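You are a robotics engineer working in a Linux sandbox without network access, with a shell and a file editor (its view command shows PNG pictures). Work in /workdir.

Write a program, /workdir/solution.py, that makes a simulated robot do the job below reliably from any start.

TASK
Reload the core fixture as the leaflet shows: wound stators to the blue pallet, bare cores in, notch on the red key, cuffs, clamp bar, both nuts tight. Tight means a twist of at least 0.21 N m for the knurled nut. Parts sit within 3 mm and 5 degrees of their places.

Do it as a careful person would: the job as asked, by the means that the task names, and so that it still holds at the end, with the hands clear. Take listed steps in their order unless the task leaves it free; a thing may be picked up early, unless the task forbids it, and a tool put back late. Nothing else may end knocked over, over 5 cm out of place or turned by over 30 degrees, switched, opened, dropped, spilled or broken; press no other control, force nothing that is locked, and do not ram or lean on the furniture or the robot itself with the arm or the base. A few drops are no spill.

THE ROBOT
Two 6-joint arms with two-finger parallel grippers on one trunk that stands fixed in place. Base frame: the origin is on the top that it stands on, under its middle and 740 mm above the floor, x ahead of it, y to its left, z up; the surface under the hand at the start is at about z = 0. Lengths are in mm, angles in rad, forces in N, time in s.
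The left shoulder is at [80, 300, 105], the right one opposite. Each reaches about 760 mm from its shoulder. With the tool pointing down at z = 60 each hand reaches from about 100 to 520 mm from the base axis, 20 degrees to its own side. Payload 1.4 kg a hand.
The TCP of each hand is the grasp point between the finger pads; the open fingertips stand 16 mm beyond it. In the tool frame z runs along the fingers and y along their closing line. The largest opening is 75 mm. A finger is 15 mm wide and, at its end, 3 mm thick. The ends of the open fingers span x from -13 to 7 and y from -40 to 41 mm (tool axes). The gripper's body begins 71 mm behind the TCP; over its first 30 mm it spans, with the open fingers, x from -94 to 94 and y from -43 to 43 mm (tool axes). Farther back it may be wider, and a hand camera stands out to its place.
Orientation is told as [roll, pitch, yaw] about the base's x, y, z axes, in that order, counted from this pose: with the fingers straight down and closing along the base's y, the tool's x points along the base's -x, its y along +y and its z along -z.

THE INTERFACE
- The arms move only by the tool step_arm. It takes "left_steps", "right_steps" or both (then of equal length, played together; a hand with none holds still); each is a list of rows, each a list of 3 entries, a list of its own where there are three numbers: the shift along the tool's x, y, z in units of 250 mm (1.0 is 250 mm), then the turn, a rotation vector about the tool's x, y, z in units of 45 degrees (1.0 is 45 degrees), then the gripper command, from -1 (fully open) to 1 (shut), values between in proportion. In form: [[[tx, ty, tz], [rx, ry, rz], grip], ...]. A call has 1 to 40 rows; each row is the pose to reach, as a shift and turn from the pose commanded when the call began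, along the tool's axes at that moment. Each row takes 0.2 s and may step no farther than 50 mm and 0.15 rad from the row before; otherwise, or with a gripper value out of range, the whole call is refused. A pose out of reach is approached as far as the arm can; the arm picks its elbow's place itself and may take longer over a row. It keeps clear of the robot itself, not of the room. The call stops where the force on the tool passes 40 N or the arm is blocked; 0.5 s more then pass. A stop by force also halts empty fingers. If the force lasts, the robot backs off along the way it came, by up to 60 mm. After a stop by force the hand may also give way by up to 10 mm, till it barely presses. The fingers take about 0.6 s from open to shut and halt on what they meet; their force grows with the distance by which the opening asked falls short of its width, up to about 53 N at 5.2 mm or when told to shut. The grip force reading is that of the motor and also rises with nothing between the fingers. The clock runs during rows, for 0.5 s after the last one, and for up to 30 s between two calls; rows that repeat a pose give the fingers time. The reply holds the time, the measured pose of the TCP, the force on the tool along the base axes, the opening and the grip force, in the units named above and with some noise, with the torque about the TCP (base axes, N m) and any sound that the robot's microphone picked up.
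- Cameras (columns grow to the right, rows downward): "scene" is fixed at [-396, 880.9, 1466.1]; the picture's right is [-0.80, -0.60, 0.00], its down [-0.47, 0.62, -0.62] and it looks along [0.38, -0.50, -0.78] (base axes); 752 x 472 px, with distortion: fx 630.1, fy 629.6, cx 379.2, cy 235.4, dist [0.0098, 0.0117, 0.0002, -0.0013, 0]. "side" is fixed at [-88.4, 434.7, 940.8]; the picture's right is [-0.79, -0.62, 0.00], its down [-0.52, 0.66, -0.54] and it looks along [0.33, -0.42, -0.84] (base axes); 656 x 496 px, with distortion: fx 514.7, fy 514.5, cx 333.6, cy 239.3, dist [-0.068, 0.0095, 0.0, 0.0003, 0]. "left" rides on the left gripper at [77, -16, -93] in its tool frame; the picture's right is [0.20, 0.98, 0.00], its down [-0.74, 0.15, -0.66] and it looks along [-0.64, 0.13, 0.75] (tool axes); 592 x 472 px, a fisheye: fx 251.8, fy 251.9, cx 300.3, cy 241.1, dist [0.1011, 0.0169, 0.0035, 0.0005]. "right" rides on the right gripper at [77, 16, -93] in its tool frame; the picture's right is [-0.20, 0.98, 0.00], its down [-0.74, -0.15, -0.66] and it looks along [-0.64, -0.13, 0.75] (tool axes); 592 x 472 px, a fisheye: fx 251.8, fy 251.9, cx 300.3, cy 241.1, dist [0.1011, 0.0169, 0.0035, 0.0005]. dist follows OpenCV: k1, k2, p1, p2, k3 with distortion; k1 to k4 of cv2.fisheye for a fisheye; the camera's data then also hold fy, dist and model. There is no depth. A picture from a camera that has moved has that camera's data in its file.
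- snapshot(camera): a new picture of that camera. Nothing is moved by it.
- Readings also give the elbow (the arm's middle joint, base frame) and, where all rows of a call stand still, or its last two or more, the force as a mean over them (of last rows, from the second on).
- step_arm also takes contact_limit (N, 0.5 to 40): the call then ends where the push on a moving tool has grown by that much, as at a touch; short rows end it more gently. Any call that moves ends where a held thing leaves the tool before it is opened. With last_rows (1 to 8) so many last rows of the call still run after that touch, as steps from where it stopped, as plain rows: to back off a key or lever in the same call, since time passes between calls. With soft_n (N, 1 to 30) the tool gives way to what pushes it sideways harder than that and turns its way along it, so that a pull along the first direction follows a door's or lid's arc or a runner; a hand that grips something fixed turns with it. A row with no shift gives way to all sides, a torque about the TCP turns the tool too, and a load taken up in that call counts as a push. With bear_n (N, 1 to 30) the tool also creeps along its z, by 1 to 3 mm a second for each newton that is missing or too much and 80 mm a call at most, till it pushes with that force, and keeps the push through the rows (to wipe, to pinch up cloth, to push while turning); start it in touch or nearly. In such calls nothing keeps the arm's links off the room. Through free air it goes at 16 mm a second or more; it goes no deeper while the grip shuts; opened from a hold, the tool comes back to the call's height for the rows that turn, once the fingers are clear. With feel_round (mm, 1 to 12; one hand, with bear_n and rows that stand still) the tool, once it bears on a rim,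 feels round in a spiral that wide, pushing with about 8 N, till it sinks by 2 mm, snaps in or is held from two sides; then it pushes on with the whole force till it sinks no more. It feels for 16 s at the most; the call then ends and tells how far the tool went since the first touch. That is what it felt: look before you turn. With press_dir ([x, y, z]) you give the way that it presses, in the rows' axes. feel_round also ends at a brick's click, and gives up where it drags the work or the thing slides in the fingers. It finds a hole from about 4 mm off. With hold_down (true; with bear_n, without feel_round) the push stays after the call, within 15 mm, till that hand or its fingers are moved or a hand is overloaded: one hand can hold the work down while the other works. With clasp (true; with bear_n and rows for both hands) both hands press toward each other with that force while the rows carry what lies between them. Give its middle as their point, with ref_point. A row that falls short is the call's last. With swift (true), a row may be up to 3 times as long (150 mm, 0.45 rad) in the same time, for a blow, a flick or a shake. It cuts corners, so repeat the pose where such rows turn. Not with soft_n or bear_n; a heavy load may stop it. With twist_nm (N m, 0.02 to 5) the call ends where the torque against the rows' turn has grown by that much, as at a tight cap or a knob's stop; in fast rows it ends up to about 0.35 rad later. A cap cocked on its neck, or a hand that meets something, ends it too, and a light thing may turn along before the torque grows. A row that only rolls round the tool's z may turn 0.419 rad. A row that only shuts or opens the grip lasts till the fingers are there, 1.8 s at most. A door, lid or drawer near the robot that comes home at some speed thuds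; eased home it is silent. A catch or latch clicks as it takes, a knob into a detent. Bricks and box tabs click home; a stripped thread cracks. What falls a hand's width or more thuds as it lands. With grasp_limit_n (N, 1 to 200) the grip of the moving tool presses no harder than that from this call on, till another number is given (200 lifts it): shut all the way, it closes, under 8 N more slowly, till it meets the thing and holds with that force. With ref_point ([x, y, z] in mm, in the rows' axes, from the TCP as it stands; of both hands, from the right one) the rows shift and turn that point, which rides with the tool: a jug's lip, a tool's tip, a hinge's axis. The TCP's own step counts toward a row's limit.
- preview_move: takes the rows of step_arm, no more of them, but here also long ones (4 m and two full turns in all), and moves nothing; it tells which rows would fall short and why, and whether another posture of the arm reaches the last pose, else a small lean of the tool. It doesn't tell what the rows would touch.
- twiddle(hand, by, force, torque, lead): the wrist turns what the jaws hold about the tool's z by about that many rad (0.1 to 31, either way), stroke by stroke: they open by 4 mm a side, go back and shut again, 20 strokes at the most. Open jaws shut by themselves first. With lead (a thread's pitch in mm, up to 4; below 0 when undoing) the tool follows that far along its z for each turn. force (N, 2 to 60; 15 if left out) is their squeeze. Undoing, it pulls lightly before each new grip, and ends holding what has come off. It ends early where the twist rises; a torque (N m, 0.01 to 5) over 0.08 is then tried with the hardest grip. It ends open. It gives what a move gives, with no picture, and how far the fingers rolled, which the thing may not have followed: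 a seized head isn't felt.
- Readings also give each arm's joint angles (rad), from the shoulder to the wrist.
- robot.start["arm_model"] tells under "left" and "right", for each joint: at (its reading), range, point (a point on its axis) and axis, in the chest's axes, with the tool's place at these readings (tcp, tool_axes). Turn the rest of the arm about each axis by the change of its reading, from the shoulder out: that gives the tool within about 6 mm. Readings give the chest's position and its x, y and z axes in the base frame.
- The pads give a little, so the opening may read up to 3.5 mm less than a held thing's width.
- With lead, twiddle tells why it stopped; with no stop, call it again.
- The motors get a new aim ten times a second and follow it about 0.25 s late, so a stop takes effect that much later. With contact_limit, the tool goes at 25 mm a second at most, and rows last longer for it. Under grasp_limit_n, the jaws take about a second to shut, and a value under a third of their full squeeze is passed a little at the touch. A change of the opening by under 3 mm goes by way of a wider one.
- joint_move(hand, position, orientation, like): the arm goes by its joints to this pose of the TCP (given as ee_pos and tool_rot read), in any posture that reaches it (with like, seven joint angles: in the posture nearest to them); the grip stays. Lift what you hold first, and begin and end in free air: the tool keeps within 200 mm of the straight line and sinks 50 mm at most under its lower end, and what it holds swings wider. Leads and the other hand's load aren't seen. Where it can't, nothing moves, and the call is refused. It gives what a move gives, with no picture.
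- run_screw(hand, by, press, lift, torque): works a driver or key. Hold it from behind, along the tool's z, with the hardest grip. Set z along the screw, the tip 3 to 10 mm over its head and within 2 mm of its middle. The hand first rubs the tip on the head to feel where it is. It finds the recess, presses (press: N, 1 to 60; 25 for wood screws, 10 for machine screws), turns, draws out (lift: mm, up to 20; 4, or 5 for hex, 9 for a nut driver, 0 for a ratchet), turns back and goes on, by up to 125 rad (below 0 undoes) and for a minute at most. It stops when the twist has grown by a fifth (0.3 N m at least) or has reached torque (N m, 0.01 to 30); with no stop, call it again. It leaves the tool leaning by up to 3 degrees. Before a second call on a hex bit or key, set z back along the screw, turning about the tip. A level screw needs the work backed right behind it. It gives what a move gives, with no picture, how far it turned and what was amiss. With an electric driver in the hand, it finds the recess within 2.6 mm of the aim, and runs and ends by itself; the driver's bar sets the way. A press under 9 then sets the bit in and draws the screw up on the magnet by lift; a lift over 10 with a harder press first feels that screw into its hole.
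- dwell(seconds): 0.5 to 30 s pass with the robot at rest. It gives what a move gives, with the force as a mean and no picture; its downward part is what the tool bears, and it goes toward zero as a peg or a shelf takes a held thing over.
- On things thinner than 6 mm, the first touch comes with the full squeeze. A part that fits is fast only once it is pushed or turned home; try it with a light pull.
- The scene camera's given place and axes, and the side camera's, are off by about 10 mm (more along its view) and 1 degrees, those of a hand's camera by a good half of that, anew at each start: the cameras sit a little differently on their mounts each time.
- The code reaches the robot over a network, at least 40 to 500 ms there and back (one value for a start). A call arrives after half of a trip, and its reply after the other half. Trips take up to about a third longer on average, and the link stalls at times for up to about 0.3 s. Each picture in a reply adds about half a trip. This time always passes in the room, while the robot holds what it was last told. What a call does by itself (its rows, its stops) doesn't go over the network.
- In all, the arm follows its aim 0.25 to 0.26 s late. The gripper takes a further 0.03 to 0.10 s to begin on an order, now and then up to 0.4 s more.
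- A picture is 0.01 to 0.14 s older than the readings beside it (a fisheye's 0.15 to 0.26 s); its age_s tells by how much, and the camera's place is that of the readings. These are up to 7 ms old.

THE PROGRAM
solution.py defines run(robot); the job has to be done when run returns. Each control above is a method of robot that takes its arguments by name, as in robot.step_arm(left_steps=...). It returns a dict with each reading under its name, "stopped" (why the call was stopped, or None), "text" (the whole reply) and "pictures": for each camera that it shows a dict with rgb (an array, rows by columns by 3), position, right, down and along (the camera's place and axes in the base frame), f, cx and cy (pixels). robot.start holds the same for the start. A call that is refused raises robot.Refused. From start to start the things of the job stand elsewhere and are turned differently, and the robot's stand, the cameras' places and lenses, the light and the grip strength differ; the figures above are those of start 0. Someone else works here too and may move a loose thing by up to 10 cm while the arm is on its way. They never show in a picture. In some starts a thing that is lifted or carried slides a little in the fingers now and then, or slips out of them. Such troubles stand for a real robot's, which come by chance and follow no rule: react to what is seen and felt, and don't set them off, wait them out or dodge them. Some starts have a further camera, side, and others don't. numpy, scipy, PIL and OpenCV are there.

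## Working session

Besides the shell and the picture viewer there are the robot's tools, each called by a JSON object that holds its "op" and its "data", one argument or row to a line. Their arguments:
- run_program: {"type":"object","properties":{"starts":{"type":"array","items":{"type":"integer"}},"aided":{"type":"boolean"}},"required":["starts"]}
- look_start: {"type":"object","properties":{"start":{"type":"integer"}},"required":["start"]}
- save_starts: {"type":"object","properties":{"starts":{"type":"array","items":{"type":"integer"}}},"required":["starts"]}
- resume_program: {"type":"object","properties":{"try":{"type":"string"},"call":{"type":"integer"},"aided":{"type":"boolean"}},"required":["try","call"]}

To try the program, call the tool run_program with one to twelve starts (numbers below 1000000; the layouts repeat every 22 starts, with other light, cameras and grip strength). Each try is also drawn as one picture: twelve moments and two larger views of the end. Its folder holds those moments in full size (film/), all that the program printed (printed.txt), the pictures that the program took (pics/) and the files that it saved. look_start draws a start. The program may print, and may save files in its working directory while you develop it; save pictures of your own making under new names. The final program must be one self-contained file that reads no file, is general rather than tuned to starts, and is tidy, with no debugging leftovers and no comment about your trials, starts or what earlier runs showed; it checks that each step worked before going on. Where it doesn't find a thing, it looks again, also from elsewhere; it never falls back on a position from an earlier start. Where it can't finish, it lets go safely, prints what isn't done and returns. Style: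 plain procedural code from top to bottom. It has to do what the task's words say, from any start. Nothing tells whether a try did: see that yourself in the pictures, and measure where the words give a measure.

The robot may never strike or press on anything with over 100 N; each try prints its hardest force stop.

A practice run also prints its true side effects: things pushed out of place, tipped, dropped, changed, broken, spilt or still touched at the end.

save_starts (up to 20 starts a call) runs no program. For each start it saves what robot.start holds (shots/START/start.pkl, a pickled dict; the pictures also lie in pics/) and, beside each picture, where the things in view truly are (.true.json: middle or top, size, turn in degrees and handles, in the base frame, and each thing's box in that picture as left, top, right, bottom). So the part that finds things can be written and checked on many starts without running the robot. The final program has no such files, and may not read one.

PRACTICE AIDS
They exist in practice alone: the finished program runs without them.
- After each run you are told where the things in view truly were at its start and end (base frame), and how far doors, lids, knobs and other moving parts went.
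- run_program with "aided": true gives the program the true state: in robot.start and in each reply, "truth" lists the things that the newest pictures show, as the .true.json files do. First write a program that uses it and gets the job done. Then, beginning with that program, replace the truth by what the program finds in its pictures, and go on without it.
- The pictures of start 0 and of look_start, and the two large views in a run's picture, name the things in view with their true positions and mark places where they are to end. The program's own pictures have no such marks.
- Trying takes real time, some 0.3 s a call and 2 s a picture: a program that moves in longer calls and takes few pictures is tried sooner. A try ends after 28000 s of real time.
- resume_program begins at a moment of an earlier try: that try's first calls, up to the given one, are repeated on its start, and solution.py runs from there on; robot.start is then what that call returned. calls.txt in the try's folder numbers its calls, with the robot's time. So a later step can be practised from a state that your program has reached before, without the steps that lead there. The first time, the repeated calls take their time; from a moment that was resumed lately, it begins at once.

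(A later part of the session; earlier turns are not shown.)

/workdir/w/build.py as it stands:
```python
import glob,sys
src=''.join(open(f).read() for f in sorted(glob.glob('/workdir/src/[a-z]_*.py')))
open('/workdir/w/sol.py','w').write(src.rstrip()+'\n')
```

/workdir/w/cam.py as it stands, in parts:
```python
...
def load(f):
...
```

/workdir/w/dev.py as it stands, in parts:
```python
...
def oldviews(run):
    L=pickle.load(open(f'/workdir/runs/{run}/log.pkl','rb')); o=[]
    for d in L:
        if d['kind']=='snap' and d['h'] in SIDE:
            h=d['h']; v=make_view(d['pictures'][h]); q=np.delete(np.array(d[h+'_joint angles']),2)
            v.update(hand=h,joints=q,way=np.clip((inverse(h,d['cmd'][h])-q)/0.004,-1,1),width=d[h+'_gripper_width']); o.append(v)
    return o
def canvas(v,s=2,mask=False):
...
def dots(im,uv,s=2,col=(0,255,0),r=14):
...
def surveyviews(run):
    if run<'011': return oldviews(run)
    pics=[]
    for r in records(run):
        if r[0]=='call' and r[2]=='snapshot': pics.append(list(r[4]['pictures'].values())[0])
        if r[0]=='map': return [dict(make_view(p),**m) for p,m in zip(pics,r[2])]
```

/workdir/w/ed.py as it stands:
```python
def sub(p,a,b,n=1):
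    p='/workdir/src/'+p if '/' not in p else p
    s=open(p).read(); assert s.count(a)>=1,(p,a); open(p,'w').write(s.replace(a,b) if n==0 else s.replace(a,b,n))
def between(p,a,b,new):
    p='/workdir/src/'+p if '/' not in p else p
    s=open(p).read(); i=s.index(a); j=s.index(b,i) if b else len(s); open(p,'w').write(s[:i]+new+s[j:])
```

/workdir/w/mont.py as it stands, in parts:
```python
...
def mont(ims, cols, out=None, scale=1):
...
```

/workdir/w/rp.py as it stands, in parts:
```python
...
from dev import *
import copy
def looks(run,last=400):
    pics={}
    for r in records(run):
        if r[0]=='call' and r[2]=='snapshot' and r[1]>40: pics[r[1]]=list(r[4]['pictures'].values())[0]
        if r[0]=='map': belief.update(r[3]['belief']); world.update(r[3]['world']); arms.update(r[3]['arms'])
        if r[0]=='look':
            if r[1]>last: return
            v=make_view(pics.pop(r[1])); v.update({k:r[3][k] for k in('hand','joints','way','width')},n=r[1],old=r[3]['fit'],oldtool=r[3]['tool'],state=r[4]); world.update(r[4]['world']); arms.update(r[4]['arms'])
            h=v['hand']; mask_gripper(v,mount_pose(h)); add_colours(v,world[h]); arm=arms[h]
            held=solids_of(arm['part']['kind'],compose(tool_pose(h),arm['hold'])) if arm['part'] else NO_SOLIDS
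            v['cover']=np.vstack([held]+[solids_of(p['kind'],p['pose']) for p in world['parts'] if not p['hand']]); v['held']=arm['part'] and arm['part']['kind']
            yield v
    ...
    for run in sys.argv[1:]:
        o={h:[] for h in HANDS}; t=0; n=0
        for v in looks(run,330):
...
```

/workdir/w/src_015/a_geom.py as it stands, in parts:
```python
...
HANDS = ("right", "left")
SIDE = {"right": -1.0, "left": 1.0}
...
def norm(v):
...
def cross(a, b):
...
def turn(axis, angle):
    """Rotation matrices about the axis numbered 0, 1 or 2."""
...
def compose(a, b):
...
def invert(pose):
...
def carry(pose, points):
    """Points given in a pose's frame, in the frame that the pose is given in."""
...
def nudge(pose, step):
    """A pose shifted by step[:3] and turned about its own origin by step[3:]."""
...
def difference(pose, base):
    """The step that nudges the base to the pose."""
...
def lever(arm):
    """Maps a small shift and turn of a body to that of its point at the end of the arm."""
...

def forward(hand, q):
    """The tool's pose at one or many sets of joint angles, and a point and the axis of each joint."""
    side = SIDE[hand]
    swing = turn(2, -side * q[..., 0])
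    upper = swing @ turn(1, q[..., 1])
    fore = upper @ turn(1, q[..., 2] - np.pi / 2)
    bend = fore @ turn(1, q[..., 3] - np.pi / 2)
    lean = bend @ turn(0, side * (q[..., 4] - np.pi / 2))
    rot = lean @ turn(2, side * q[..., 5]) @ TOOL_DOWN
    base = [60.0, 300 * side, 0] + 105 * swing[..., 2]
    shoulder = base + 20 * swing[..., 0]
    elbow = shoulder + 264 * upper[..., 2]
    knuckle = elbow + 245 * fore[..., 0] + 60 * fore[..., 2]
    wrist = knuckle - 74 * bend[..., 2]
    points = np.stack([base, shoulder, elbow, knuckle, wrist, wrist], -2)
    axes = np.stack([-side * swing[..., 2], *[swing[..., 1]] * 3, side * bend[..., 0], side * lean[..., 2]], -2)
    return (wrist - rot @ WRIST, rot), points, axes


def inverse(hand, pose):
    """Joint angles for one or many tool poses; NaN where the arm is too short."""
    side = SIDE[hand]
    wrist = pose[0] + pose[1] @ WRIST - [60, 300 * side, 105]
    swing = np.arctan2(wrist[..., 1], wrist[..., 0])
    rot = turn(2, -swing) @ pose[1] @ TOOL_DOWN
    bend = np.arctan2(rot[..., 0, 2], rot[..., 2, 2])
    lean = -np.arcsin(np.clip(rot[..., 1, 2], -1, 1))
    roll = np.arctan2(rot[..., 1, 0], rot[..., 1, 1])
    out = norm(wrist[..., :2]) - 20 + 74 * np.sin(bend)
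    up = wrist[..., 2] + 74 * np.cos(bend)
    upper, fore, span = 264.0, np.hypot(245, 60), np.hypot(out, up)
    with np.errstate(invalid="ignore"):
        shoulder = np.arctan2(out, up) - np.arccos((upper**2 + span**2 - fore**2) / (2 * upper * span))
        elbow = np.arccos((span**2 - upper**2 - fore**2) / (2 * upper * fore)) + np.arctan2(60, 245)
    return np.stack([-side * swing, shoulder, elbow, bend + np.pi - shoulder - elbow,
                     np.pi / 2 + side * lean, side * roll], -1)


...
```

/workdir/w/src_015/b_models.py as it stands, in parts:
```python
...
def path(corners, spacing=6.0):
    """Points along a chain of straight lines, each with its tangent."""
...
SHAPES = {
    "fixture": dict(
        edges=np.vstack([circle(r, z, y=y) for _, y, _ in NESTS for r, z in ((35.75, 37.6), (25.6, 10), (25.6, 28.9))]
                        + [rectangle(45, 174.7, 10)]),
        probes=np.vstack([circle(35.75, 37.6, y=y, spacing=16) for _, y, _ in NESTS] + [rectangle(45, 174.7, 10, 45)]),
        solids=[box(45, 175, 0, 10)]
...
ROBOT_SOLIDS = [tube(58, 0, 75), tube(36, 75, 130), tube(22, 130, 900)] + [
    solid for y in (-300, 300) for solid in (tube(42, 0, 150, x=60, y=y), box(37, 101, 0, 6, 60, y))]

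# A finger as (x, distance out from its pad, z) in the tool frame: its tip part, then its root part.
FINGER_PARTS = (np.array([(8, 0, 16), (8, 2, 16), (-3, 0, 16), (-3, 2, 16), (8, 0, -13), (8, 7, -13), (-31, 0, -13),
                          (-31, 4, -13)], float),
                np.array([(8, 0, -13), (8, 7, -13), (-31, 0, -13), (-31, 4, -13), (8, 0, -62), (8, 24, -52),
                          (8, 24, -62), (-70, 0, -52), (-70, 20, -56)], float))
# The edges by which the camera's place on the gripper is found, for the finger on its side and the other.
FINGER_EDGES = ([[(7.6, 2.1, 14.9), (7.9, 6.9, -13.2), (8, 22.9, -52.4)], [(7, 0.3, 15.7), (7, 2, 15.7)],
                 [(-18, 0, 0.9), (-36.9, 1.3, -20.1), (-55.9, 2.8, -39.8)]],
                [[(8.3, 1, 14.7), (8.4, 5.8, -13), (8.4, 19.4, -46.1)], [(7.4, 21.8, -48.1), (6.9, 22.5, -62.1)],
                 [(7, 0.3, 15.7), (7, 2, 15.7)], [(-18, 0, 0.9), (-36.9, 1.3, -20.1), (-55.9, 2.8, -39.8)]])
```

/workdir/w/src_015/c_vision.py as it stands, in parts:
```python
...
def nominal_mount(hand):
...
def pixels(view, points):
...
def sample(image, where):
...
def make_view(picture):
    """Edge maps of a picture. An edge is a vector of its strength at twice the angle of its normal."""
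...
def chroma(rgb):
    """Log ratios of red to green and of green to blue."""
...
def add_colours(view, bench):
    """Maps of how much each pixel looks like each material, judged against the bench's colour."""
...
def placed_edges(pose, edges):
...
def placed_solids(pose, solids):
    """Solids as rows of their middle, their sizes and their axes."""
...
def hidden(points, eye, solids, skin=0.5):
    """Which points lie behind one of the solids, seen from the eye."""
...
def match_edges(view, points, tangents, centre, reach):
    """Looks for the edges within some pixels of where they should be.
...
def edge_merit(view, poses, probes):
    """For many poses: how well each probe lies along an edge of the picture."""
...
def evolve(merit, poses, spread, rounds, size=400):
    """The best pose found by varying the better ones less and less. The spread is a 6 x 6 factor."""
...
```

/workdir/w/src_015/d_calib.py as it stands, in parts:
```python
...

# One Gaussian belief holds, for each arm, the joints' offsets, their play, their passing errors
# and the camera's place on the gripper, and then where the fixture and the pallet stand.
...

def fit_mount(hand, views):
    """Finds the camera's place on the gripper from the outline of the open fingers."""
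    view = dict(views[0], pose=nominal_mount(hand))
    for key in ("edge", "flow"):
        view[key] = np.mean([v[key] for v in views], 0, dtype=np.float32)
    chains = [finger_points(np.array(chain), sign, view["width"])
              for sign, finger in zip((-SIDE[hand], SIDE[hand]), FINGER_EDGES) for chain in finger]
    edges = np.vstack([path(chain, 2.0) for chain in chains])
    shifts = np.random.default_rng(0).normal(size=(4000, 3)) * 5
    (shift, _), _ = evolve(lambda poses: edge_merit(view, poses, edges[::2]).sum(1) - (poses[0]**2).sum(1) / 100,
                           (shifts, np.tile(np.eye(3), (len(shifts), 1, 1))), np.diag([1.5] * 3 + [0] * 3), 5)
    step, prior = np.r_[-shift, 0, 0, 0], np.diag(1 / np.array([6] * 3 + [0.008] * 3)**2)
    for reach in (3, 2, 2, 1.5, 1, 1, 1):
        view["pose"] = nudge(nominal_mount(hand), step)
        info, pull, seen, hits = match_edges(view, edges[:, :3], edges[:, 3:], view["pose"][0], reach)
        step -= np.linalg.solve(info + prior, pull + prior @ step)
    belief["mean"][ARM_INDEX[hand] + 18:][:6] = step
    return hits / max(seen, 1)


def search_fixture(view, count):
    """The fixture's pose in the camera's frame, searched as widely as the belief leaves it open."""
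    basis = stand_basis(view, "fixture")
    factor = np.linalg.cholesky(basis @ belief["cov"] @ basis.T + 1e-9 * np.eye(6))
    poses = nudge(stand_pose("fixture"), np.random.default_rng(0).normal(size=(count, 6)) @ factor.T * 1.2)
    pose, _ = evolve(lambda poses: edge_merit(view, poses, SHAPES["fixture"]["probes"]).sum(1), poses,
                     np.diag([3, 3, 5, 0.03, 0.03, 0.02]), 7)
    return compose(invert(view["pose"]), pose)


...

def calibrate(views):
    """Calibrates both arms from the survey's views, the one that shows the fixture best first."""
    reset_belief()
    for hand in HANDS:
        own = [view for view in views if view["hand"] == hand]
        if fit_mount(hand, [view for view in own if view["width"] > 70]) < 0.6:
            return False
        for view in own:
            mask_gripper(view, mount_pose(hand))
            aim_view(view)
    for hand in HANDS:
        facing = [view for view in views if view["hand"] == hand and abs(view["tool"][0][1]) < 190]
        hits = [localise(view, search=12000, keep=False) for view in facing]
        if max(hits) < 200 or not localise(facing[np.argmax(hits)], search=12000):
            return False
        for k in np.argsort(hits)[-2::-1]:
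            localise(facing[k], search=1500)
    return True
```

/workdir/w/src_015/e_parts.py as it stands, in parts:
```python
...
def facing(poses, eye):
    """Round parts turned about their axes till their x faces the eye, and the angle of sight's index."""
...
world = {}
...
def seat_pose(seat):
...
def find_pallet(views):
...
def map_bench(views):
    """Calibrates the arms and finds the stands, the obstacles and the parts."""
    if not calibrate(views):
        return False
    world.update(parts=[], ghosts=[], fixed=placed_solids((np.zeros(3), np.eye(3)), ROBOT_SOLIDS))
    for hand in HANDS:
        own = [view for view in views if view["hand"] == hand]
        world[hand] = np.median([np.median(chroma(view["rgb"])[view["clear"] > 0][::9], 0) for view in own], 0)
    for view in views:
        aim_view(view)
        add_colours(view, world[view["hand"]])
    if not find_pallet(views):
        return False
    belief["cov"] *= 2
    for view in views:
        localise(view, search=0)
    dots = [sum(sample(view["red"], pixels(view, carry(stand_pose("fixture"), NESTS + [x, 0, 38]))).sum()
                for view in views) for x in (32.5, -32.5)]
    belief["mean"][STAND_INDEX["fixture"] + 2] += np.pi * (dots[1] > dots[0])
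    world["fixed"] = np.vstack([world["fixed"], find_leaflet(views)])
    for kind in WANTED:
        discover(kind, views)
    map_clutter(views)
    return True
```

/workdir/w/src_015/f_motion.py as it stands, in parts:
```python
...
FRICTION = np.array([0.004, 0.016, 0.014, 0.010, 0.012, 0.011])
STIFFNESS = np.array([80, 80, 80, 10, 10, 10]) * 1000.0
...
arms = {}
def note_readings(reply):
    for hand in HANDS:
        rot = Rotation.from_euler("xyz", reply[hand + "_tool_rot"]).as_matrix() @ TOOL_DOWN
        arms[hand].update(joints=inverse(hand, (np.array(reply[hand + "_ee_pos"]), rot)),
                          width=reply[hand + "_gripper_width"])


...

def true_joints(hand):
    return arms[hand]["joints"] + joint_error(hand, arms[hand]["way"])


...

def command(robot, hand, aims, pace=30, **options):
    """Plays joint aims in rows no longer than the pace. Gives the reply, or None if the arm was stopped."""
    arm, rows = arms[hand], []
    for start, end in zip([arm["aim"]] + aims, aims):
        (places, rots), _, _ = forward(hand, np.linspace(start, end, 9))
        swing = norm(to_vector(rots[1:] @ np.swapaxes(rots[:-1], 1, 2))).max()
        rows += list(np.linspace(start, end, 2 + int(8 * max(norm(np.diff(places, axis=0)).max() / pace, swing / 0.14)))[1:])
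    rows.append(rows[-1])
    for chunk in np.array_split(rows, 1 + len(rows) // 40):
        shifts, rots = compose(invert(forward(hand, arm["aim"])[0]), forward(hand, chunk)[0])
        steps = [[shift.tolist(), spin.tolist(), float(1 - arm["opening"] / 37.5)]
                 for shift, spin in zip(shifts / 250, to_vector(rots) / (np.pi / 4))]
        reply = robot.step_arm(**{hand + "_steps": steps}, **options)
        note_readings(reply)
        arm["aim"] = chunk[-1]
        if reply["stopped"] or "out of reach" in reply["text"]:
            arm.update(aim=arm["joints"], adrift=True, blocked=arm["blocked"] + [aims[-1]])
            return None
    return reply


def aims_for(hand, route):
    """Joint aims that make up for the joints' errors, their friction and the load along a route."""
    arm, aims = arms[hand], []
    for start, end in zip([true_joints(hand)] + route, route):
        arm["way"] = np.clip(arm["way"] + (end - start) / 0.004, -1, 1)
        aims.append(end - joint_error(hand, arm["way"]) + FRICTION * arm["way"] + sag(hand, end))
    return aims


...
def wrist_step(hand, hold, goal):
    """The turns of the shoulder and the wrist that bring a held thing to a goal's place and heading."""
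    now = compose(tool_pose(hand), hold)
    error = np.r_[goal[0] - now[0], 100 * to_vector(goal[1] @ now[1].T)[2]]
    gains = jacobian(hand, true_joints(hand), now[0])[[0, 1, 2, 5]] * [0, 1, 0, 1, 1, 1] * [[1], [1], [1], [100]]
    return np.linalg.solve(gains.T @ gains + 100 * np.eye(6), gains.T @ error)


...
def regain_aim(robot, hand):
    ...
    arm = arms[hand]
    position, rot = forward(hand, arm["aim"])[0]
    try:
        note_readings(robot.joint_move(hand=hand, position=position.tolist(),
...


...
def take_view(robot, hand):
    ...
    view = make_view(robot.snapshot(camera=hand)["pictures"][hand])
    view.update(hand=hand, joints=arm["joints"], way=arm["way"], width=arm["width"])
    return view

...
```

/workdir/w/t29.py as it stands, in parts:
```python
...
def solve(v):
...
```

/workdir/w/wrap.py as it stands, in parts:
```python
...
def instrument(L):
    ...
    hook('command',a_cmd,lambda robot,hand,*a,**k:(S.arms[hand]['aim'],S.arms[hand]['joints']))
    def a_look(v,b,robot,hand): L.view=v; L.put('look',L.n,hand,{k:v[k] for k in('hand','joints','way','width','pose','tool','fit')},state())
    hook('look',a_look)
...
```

```bash
cd /workdir/w; python - <<'E'
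from ed import *
sub('a_geom.py','''def forward(hand, q):
    """The tool's pose at one or many sets of joint angles, and a point and the axis of each joint."""''','''def chain(hand, q):
    """The tool's pose as it is read at one or many sets of joint angles, and a point and the axis of each joint."""''')
sub('a_geom.py','''def inverse(hand, pose):
    """Joint angles for one or many tool poses; NaN where the arm is too short."""''','''def chain_angles(hand, pose):
    """Joint angles for one or many tool poses as they are read; NaN where the arm is too short."""''')
sub('f_motion.py','joints=inverse(hand, (np.array(reply','joints=chain_angles(hand, (np.array(reply')
sub('f_motion.py','(places, rots), _, _ = forward(hand, np.linspace(start, end, 9))','(places, rots), _, _ = chain(hand, np.linspace(start, end, 9))')
sub('f_motion.py','compose(invert(forward(hand, arm["aim"])[0]), forward(hand, chunk)[0])','compose(invert(chain(hand, arm["aim"])[0]), chain(hand, chunk)[0])')
sub('f_motion.py','position, rot = forward(hand, arm["aim"])[0]','position, rot = chain(hand, arm["aim"])[0]')
between('f_motion.py','def true_joints(hand):','def command(','''def load_of(hand):
    return SHAPES[arms[hand]["part"]["kind"]]["weight"] if arms[hand]["part"] else 0.0


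def true_joints(hand):
    return corrected(hand, arms[hand]["joints"], arms[hand]["way"], load_of(hand))


def tool_pose(hand):
    return forward(hand, true_joints(hand))[0]


def sag(hand, q):
    """What the joints have to be told beyond their place to bear the held part."""
    return jacobian(hand, q, np.zeros(3))[2] * load_of(hand) / STIFFNESS


''')
sub('f_motion.py','aims.append(end - joint_error(hand, arm["way"]) + FRICTION','aims.append(end - joint_error(hand, end, arm["way"], load_of(hand)) + FRICTION')
sub('f_motion.py','gains = jacobian(hand, true_joints(hand), now[0])','gains = jacobian(hand, true_joints(hand), hold[0])')
sub('f_motion.py','way=arm["way"], width=arm["width"])','way=arm["way"], load=load_of(hand), width=arm["width"])')
between('d_calib.py','# One Gaussian belief','def fit_mount','''# One Gaussian belief holds six numbers each for an arm's joint offsets, their play, their passing errors,
# the camera's place on the gripper and the place of the arm's foot, and then where the two stands are.
ARM_INDEX = {"right": 0, "left": 30}
OFFSET, PLAY, PASSING, MOUNT, FOOT = range(0, 30, 6)
STAND_INDEX = {"fixture": 60, "pallet": 63}
PASSING_ERROR = 0.002
FLEX = np.array([0, 2, 1, 10, 10, 0]) * 1e-6
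GRIPPER_MIDDLE, GRIPPER_WEIGHT = np.array([-30.0, 0.0, -110.0]), 10.0
belief = {}


def foot_point(hand):
    return np.array([60, 300 * SIDE[hand], 0])


def reset_belief():
    arm_mean = np.r_[np.zeros(6), [-0.0012] * 6, np.zeros(16), PITCH0, 0]
    arm_spread = np.r_[[0.035] * 6, [0.0012] * 6, [PASSING_ERROR] * 6, [0.7] * 3, [0.0025] * 3, 2, 3, 2, 0.004, 0.004, 0]
    shared = np.vstack([np.vstack([np.zeros((FOOT, 6)), lever(foot_point(hand))]) for hand in HANDS] + [np.zeros((6, 6))])
    belief["mean"] = np.r_[arm_mean, arm_mean, 245, -40, 0, 280, -330, 0]
    belief["cov"] = (np.diag(np.r_[arm_spread, arm_spread, 25, 130, 0.07, 100, 200, 0.3]**2 + 1e-10)
                     + shared * np.array([0, 0, 4, 0.01, PITCHSD, 0])**2 @ shared.T)
    belief["joints"] = {hand: np.zeros(6) for hand in HANDS}
    belief["stands"] = ["fixture"]
PITCH0, PITCHSD = 0.0, 0.025


def arm_numbers(hand, first):
    return belief["mean"][ARM_INDEX[hand] + first:][:6]


def stand_pose(name):
    x, y, yaw = belief["mean"][STAND_INDEX[name]:][:3]
    return np.array([x, y, 0.0]), turn(2, yaw)


def mount_pose(hand):
    return nudge(nominal_mount(hand), arm_numbers(hand, MOUNT))


def readings_pose(hand):
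    """The frame in which an arm's readings are given."""
    return compose(nudge((foot_point(hand), np.eye(3)), arm_numbers(hand, FOOT)), (-foot_point(hand), np.eye(3)))


def forward(hand, q):
    """The tool's pose at one or many sets of true joint angles, and a point and the axis of each joint."""
    frame, (tool, points, axes) = readings_pose(hand), chain(hand, q)
    return compose(frame, tool), carry(frame, points), axes @ frame[1].T


def inverse(hand, pose):
    return chain_angles(hand, compose(invert(readings_pose(hand)), pose))


def jacobian(hand, q, point):
    """How a point of the tool frame shifts, and the tool turns, as each joint turns."""
    tool, points, axes = forward(hand, q)
    return np.vstack([cross(axes, tool[0] + tool[1] @ point - points).T, axes.T])


def joint_error(hand, q, way, load):
    """True less read joint angles, given the way in which each joint moved last and the weight in the hand."""
    weight = GRIPPER_WEIGHT + load
    flex = FLEX * weight * jacobian(hand, q, GRIPPER_MIDDLE * GRIPPER_WEIGHT / weight)[2]
    return arm_numbers(hand, OFFSET) + arm_numbers(hand, PLAY) * way + arm_numbers(hand, PASSING) - flex


def corrected(hand, joints, way, load):
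    return joints + joint_error(hand, joints + arm_numbers(hand, OFFSET), way, load)


def aim_view(view):
    """Sets the view's tool and camera poses from its joint readings."""
    hand = view["hand"]
    view["tool"], view["points"], view["axes"] = forward(hand, corrected(hand, view["joints"], view["way"], view["load"]))
    view["pose"] = compose(view["tool"], mount_pose(hand))


def stand_basis(view, name, centre):
    """How a stand seems to shift at the centre, and to turn, for a change of each number of the belief."""
    joints = np.vstack([cross(view["axes"], centre - view["points"]).T, view["axes"].T])
    mount = lever(centre - view["pose"][0]) @ np.kron(np.eye(2), view["tool"][1])
    foot = lever(centre - foot_point(view["hand"]))
    basis = np.zeros((6, len(belief["mean"])))
    basis[:, ARM_INDEX[view["hand"]]:][:, :30] = -np.hstack([joints, joints * view["way"], joints, mount, foot])
    basis[:, STAND_INDEX[name]:][:, :3] = lever(centre - stand_pose(name)[0])[:, [0, 1, 5]]
    return basis


''')
sub('d_calib.py','belief["mean"][ARM_INDEX[hand] + 18:][:6] = step','arm_numbers(hand, MOUNT)[:] = step')
between('d_calib.py','def search_fixture','def calibrate','''def shown_edges(view, name, solids):
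    """The points and tangents of a stand's edges that a view should show."""
    cover = np.vstack([solids] + [placed_solids(stand_pose(other), SHAPES[other]["solids"]) for other in belief["stands"]])
    edges = np.hstack(placed_edges(stand_pose(name), SHAPES[name]["edges"]))
    edges = edges[sample(view["clear"], pixels(view, edges[:, :3])) > 0]
    return edges[~hidden(edges[:, :3], view["pose"][0], cover)]


def search_stands(view, probes, count):
    """The middle of some edge points and its pose in the camera's frame, searched as far as the belief leaves it open."""
    centre = probes[:, :3].mean(0)
    basis, probes = stand_basis(view, "fixture", centre), probes - np.r_[centre, 0, 0, 0]
    factor = np.linalg.cholesky(1.5 * basis @ belief["cov"] @ basis.T + np.diag([3, 3, 3, 0.008, 0.008, 0.008])**2)
    poses = nudge((centre, np.eye(3)), np.random.default_rng(0).normal(size=(count, 6)) @ factor.T)
    spread = np.minimum(0.5 * norm(factor), [3, 3, 5, 0.03, 0.03, 0.02])
    pose, _ = evolve(lambda poses: edge_merit(view, poses, probes).sum(1), poses, np.diag(spread), 7, min(400, count // 8))
    return centre, compose(invert(view["pose"]), pose)


def fit_belief(view, solids, found=None):
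    """The belief that fits the stands' edges best, starting at a found pose or else at the present belief."""
    start, prior = belief["mean"], np.linalg.inv(belief["cov"])
    fixture = stand_pose("fixture")
    for reach in (0, 0, 0) * bool(found) + (3, 2, 1.5, 1, 1):
        info, pull, seen, hits = prior.copy(), prior @ (start - belief["mean"]), 0, 0
        for name in belief["stands"] if reach else ["fixture"]:
            if reach:
                edges, centre = shown_edges(view, name, solids), stand_pose(name)[0]
                weight, push, count, good = match_edges(view, edges[:, :3], edges[:, 3:], centre, reach)
                seen, hits = seen + count, hits + good
            else:
                centre, rot = compose(compose(stand_pose(name), invert(fixture)), (found[0], np.eye(3)))
                weight = np.diag([10, 10, 3, 1e4, 1e5, 1e5])
                push = weight @ difference(compose(view["pose"], found[1]), (centre, rot))
            basis = stand_basis(view, name, centre)
            info, pull = info + TRUST * basis.T @ weight @ basis, pull + TRUST * basis.T @ push
        belief["mean"] = belief["mean"] + np.linalg.solve(info, pull)
        aim_view(view)
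    mean, belief["mean"] = belief["mean"], start
    aim_view(view)
    return dict(mean=mean, info=info, seen=seen, hits=hits, surprise=(mean - start) @ prior @ (mean - start))
TRUST = 0.3


def localise(view, solids=np.zeros((0, 17)), wide=0, keep=True):
    """Corrects the belief by the fixture and the pallet in a view. Gives how many edge points fit."""
    hand, fade = view["hand"], np.ones(len(belief["mean"]))
    fade[ARM_INDEX[hand] + PASSING:][:6] = 0.9 * np.exp(-norm(view["joints"] - belief["joints"][hand]))
    belief["joints"][hand] = view["joints"]
    belief["mean"] = belief["mean"] * fade
    belief["cov"] = belief["cov"] * np.outer(fade, fade) + np.diag(1 - fade**2) * PASSING_ERROR**2
    aim_view(view)
    if wide:
        probes = np.hstack(placed_edges(stand_pose("fixture"), SHAPES["fixture"]["probes"]))
        fit = fit_belief(view, solids, search_stands(view, probes, wide))
    else:
        fit = fit_belief(view, solids)
        probes = np.vstack([shown_edges(view, name, solids) for name in belief["stands"]])
        if len(probes) > 80 and fit["hits"] < 0.7 * fit["seen"]:
            other = fit_belief(view, solids, search_stands(view, probes[::1 + len(probes) // 170], 1600))
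            fit = max(fit, other, key=lambda option: option["hits"] - option["surprise"])
    view["fit"] = (fit["seen"], fit["hits"], fit["surprise"])
    good = fit["hits"] > max(25, 0.4 * fit["seen"]) + fit["surprise"]
    if good and keep:
        belief.update(mean=fit["mean"], cov=np.linalg.inv(fit["info"]))
        aim_view(view)
    return fit["hits"] * good


''')
sub('d_calib.py','search=12000','wide=12000',0); sub('d_calib.py','localise(facing[k], search=1500)','localise(facing[k], wide=3200)')
sub('e_parts.py','localise(view, search=0)','localise(view)')
between('b_models.py','# A finger as (x',None,'''# A finger as (x, distance out from its pad, z) in the tool frame: its tip part, then its root part.
FINGER_PARTS = (np.array([(9.6, 0, 14.5), (9.6, 2, 14.5), (-1.4, 0, 14.5), (-1.4, 2, 14.5), (9.6, 0, -14.5), (9.6, 7, -14.5),
                          (-29.4, 0, -14.5), (-29.4, 4, -14.5)]),
                np.array([(9.6, 0, -14.5), (9.6, 7, -14.5), (-29.4, 0, -14.5), (-29.4, 4, -14.5), (9.6, 0, -63.5),
                          (9.6, 24, -53.5), (9.6, 24, -63.5), (-68.4, 0, -53.5), (-68.4, 20, -57.5)]))
# The edges by which the camera's place on the gripper is found, for the finger on its side and the other.
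BOTH_EDGES = [[(8.6, 0.3, 14.2), (8.6, 2, 14.2)], [(-16.4, 0, -0.6), (-35.3, 1.3, -21.6), (-54.3, 2.8, -41.3)]]
FINGER_EDGES = (BOTH_EDGES + [[(9.2, 2.1, 13.4), (9.5, 6.9, -14.7), (9.6, 22.9, -53.9)]],
                BOTH_EDGES + [[(9.9, 1, 13.2), (10, 5.8, -14.5), (10, 19.4, -47.6)], [(9, 21.8, -49.6), (8.5, 22.5, -63.6)]])


''')
sub('/workdir/w/dev.py','return [dict(make_view(p),**m) for p,m in zip(pics,r[2])]','return [dict(make_view(p),**dict(dict(load=0),**m)) for p,m in zip(pics,r[2])]')
sub('/workdir/w/dev.py',"v.update(hand=h,joints=q,way=np.clip((inverse(h,","v.update(hand=h,load=0,joints=q,way=np.clip((chain_angles(h,")
sub('/workdir/w/wrap.py',"'way','width'","'way','width','load'",0)
E
cat > t27.py <<'E'
from dev import *
for run in sys.argv[1:]:
    V=surveyviews(run); t0=time.time(); ok=calibrate(V)
    world.update(parts=[], ghosts=[], fixed=placed_solids((np.zeros(3), np.eye(3)), ROBOT_SOLIDS))
    for hand in HANDS:
        own = [view for view in V if view["hand"] == hand]; world[hand] = np.median([np.median(chroma(view["rgb"])[view["clear"] > 0][::9], 0) for view in own], 0)
    for v in V: aim_view(v); add_colours(v,world[v['hand']])
    ok2=find_pallet(V); belief['cov']*=2; g=[localise(v) for v in V]; sd=np.sqrt(np.diag(belief['cov']))
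    print(run[4:],ok,ok2,'%.0fs'%(time.time()-t0),*[(arm_numbers(h,FOOT)*[1,1,1,1e3,1e3,0])[1:5].round().astype(int) for h in HANDS],'sd',(sd[25:29]*[1,1,1e3,1e3]).round(),' '.join('%d%s'%(100*v['fit'][1]/v['fit'][0],'' if k else '!') for v,k in zip(V,g) if v['fit'][0]>80))
E
python build.py; (python t27.py 015_start131 015_start101 015_start110 015_start100 015_start134 012_start0 012_start21 > o1.txt & python t27.py 007_start{112,115,117,118,124,125,126,129} > o2.txt; wait); cat o1.txt o2.txt
```

```text
start131 True True 9s [ -5   0  -2 -16] [  3   0  -1 -16] sd [3. 4. 2. 3.] 62 70 73 77 86 72 61 64 69 81 82 66 80
start101 True True 9s [ -3   1  -1 -28] [  2   0   0 -28] sd [3. 4. 2. 3.] 67 67 69 79 80 65 60 73 70 80 79 72 76 66
start110 True True 9s [ -1   2   0 -20] [  0   1  -4 -20] sd [3. 4. 2. 3.] 69 73 71 81 83 70 63 71 69 65 76 72 66 71 58
start100 True True 10s [ -3   0   0 -24] [  1   1   1 -17] sd [3. 4. 2. 3.] 62 65 68 72 76 61 58 63 60 65 73 80 71 69 62
start134 True True 9s [  2   3  -7 -12] [ -4  -1  -8 -17] sd [3. 4. 2. 4.] 55 57 61 71 64 58 51 55 62 64 64 61 63 55
start0 True True 6s [ -1   0   1 -20] [  0   0  -2 -20] sd [3. 4. 2. 3.] 72 75 74 84 83 70 66 74 76 71 82 77 75 76 65
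start21 True True 7s [ -3   1   0 -16] [  2   0  -1 -15] sd [3. 4. 2. 4.] 55 61 70 71 78 63 55 61 67 77 81 66 82 75
start112 True True 11s [  2   2  -5 -13] [ -3  -1  -5 -19] sd [3. 4. 2. 3.] 63 64 68 77 74 61 60 64 68 70 72 68 78 62
start115 True True 9s [  0   1  -4 -15] [ -1  -1  -5 -16] sd [3. 4. 2. 3.] 59 65 65 70 71 57 64 71 82 74 82 76 77 74 72
start117 True True 10s [ -4   4  -5 -20] [  3   0   0 -19] sd [3. 4. 2. 3.] 65 68 73 76 82 69 60 62 63 77 70 60 73 55
start118 True True 10s [  0  -1   2 -12] [ -1   1   1 -19] sd [3. 4. 3. 4.] 54 68 65 67 67 69 68 68 68 73 71 76 70 67 56
start124 True True 9s [  0   0  -1 -24] [ -1   0  -1 -23] sd [3. 4. 2. 4.] 62 68 73 79 83 68 57 61 70 80 82 67 82 66
start125 True True 8s [ -1   2  -5 -17] [  1  -1  -5 -22] sd [3. 4. 2. 3.] 62 65 63 71 73 61 65 71 77 74 80 74 77 76 67 71
start126 True True 7s [  0  -1  -1 -12] [  0   0  -1 -15] sd [3. 4. 2. 4.] 62 70 71 77 79 64 66 76 78 70 80 73 77 75 64
start129 True True 8s [  0   0   1 -10] [  0   1   0 -15] sd [3. 4. 3. 4.] 57 68 67 70 69 62 71 74 73 75 69 75 69 60 61
```

```bash
cd /workdir/w; python - <<'E'
from ed import *
sub('d_calib.py','PITCH0, PITCHSD = 0.0, 0.025\n','')
sub('d_calib.py','PITCH0, 0]','-0.018, 0]'); sub('d_calib.py','[0, 0, 4, 0.01, PITCHSD, 0]','[0, 0, 3, 0.006, 0.009, 0]')
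sub('/workdir/w/rp.py',"""        if r[0]=='map': belief.update(r[3]['belief']); world.update(r[3]['world']); arms.update(r[3]['arms'])""","""        if r[0]=='map':
            f=f'map_{run}.pkl'
            if not os.path.exists(f):
                assert map_bench(surveyviews(run)); pickle.dump((belief,world),open(f,'wb'))
            b,w=pickle.load(open(f,'rb')); belief.update(b); world.update(w); arms.update(r[3]['arms'])""")
sub('/workdir/w/rp.py',"import copy","import copy,os")
sub('/workdir/w/rp.py',"h=v['hand']; mask","h=v['hand']; v['load']=load_of(h)\n            for p in world['parts']:\n                if p['seat']: p['pose']=seat_pose(p['seat'])\n            mask")
between('/workdir/w/rp.py',"        o={h:[] for h in HANDS}",None,"""        o={h:[] for h in HANDS}; t=0; n=0; S=[]
        for v in looks(run,330):
            aim_view(v); pre=v['tool']; t0=time.time(); ok=localise(v,v['cover']); t+=time.time()-t0; n+=1
            if v['fit'][0]>80: o[v['hand']].append('%d%s(%.0f)'%(100*v['fit'][1]/v['fit'][0],'' if ok else '!',norm(v['tool'][0]-pre[0]))); S.append(np.r_[v['tool'][0]-pre[0],v['fit'][1]/v['fit'][0],v['fit'][2]])
        S=np.array(S); print(run,'%.2fs'%(t/n),'rms',np.sqrt((S[:,:3]**2).mean(0)),'ratio %.3f surprise %.1f'%(S[:,3].mean(),S[:,4].mean()))
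        for h in HANDS: print('  ',h,' '.join(o[h]))
""")
E
python build.py; (python rp.py 015_start131 015_start101 015_start110 > o1.txt & python rp.py 015_start100 015_start134 > o2.txt; wait); cat o1.txt o2.txt
```

```text
015_start131 0.23s rms [0.6 0.6 0.3] ratio 0.635 surprise 1.8
   right 69(3) 69(1) 66(1) 68(1) 68(0) 70(1) 65(0) 62(0) 62(1) 72(0) 73(1) 63(0) 65(0) 59(0) 66(1) 65(0) 70(2) 58(1) 56(0) 62(0) 66(1) 67(1) 64(1) 64(1) 67(0) 76(1) 70(1) 70(0) 69(1) 57(1)
   left 69(1) 67(1) 65(1) 67(1) 16!(0) 54(1) 56(1) 54(1) 56(0) 60(1) 61(1) 62(0) 61(1) 60(1) 57(2) 57(1) 57(0)
015_start101 0.22s rms [0.8 0.5 0.4] ratio 0.636 surprise 2.4
   right 76(2) 82(2) 75(2) 63(1) 62(1) 76(1) 64(1) 62(1) 61(1) 63(1) 59(1) 64(1) 57(2) 55(1) 72(0) 75(0) 75(1)
   left 73(2) 77(2) 76(1) 77(1) 41(2) 73(1) 70(1) 74(1) 73(0) 38!(0) 40(0) 73(1) 72(0) 71(2) 72(1) 37!(0) 38!(0) 76(1) 70(1) 72(1) 46(2) 37!(1) 39!(0) 71(1) 71(1) 70(1) 74(1) 35!(1) 39!(0) 72(1) 71(0) 70(1) 71(0) 43(1) 39!(0)
015_start110 0.20s rms [0.4 0.3 0.4] ratio 0.696 surprise 0.7
   right 75(2) 67(1) 66(0) 72(1) 65(0) 66(1) 75(1) 64(0) 65(0) 72(0) 57(0) 52(0) 65(1) 69(0) 73(0) 75(1) 81(1) 81(0) 77(0) 75(1) 73(1) 77(1) 79(0) 69(0) 70(1) 66(0) 72(1) 72(1) 79(0) 87(0) 70(0) 80(0) 60(0) 70(1) 69(1) 74(0) 63(0) 58(0) 68(0) 74(0) 67(0)
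   left 63(0) 58(0) 59(0) 60(1) 62(1) 73(1) 75(1) 78(1) 61(0) 61(1) 57(1)
015_start100 0.23s rms [0.5 0.4 0.3] ratio 0.653 surprise 1.0
   right 76(1) 66(1) 59(0) 68(1) 66(1) 65(1) 68(1) 68(0) 70(1) 66(0) 70(1) 72(0) 68(2) 56(1) 58(0) 56(0) 53(0) 58(0) 61(0) 70(1) 70(0) 59(0) 62(0) 66(0) 72(1) 67(0) 68(0) 72(0) 74(1) 70(0) 69(1) 67(1) 69(1) 70(1) 57(1) 72(0) 73(0) 60(1) 79(0) 20!(0) 64(1) 68(1) 74(1) 65(1) 59(1)
   left 57(1) 69(1) 67(0) 65(1) 61(0) 68(1) 59(1) 62(0) 55(0) 61(0) 58(1) 70(1)
015_start134 0.29s rms [0.7 0.5 0.4] ratio 0.612 surprise 1.7
   right 67(2) 46(2) 56(1) 57(1) 48(0) 48(1) 65(1) 61(1) 62(1) 68(1) 67(0) 63(0) 46(0) 51(1) 54(0) 69(2) 32!(0) 61(1) 74(0) 69(1) 67(1) 66(0) 72(0) 69(0) 66(1) 69(1) 68(0)
   left 62(1) 59(1) 73(1) 55(2) 58(1) 64(2) 65(0) 64(1) 41(1) 58(1) 52(1) 57(0) 51(1) 74(1) 73(1) 59(2) 76(0) 58(2) 59(0) 56(1) 58(0) 57(1) 61(1) 62(1)
```

```bash
cd /workdir/w; cat > t28.py <<'E'
from rp import *
ims=[]
for run in sys.argv[1:]:
  k=0
  for v in looks(run,330):
    localise(v,v['cover'])
    if v['fit'][0]>80 and v['fit'][1]/v['fit'][0]<.45 and k<2:
        k+=1; im=canvas(v,1.4)
        for n in belief['stands']: dots(im,pixels(v,shown_edges(v,n,v['cover'])[:,:3]),1.4)
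        cv2.putText(im,'%s %d %s'%(run[9:],v['n'],np.round(v['fit'])),(5,20),0,.7,(0,255,255),2); ims.append(im)
mont(ims[:4],2,'a.png')
E
python t28.py 015_start101 015_start134 & python t24.py 015_start131 015_start101 015_start110 015_start100 015_start134 2>&1 | cut -c1-330; wait
```

```text
131 True 24.3s stator s0.38 e[0, -1, 0] dt0 dy0
      stator true 0.38 false 0.00 | core true 0.53 false 0.00 | cuff true 0.75 false 0.00 | nut true 0.66 false 0.00 |
101 True 24.8s core s0.60 e[-1, 1, -4] dt0 dy0
      stator true 0.53 false 0.00 | core true 0.55 false 0.00 | cuff true 0.11 false 0.09 | nut true 0.69 false 0.00 |
110 True 24.0s 
      stator true 0.54 false 0.00 | core true 0.47 false 0.06 | cuff true 0.12 false 0.02 | nut true 0.59 false 0.00 |
100 True 22.9s stator s0.44 e[0, -1, 1] dt0 dy0
      stator true 0.44 false 0.00 | core true 0.52 false 0.00 | cuff true 0.10 false 0.00 | nut true 0.69 false 0.00 |
134 True 23.7s 
      stator true 0.46 false 0.07 | core true 0.49 false 0.00 | cuff true 0.24 false 0.02 | nut true 0.64 false 0.00 |
```

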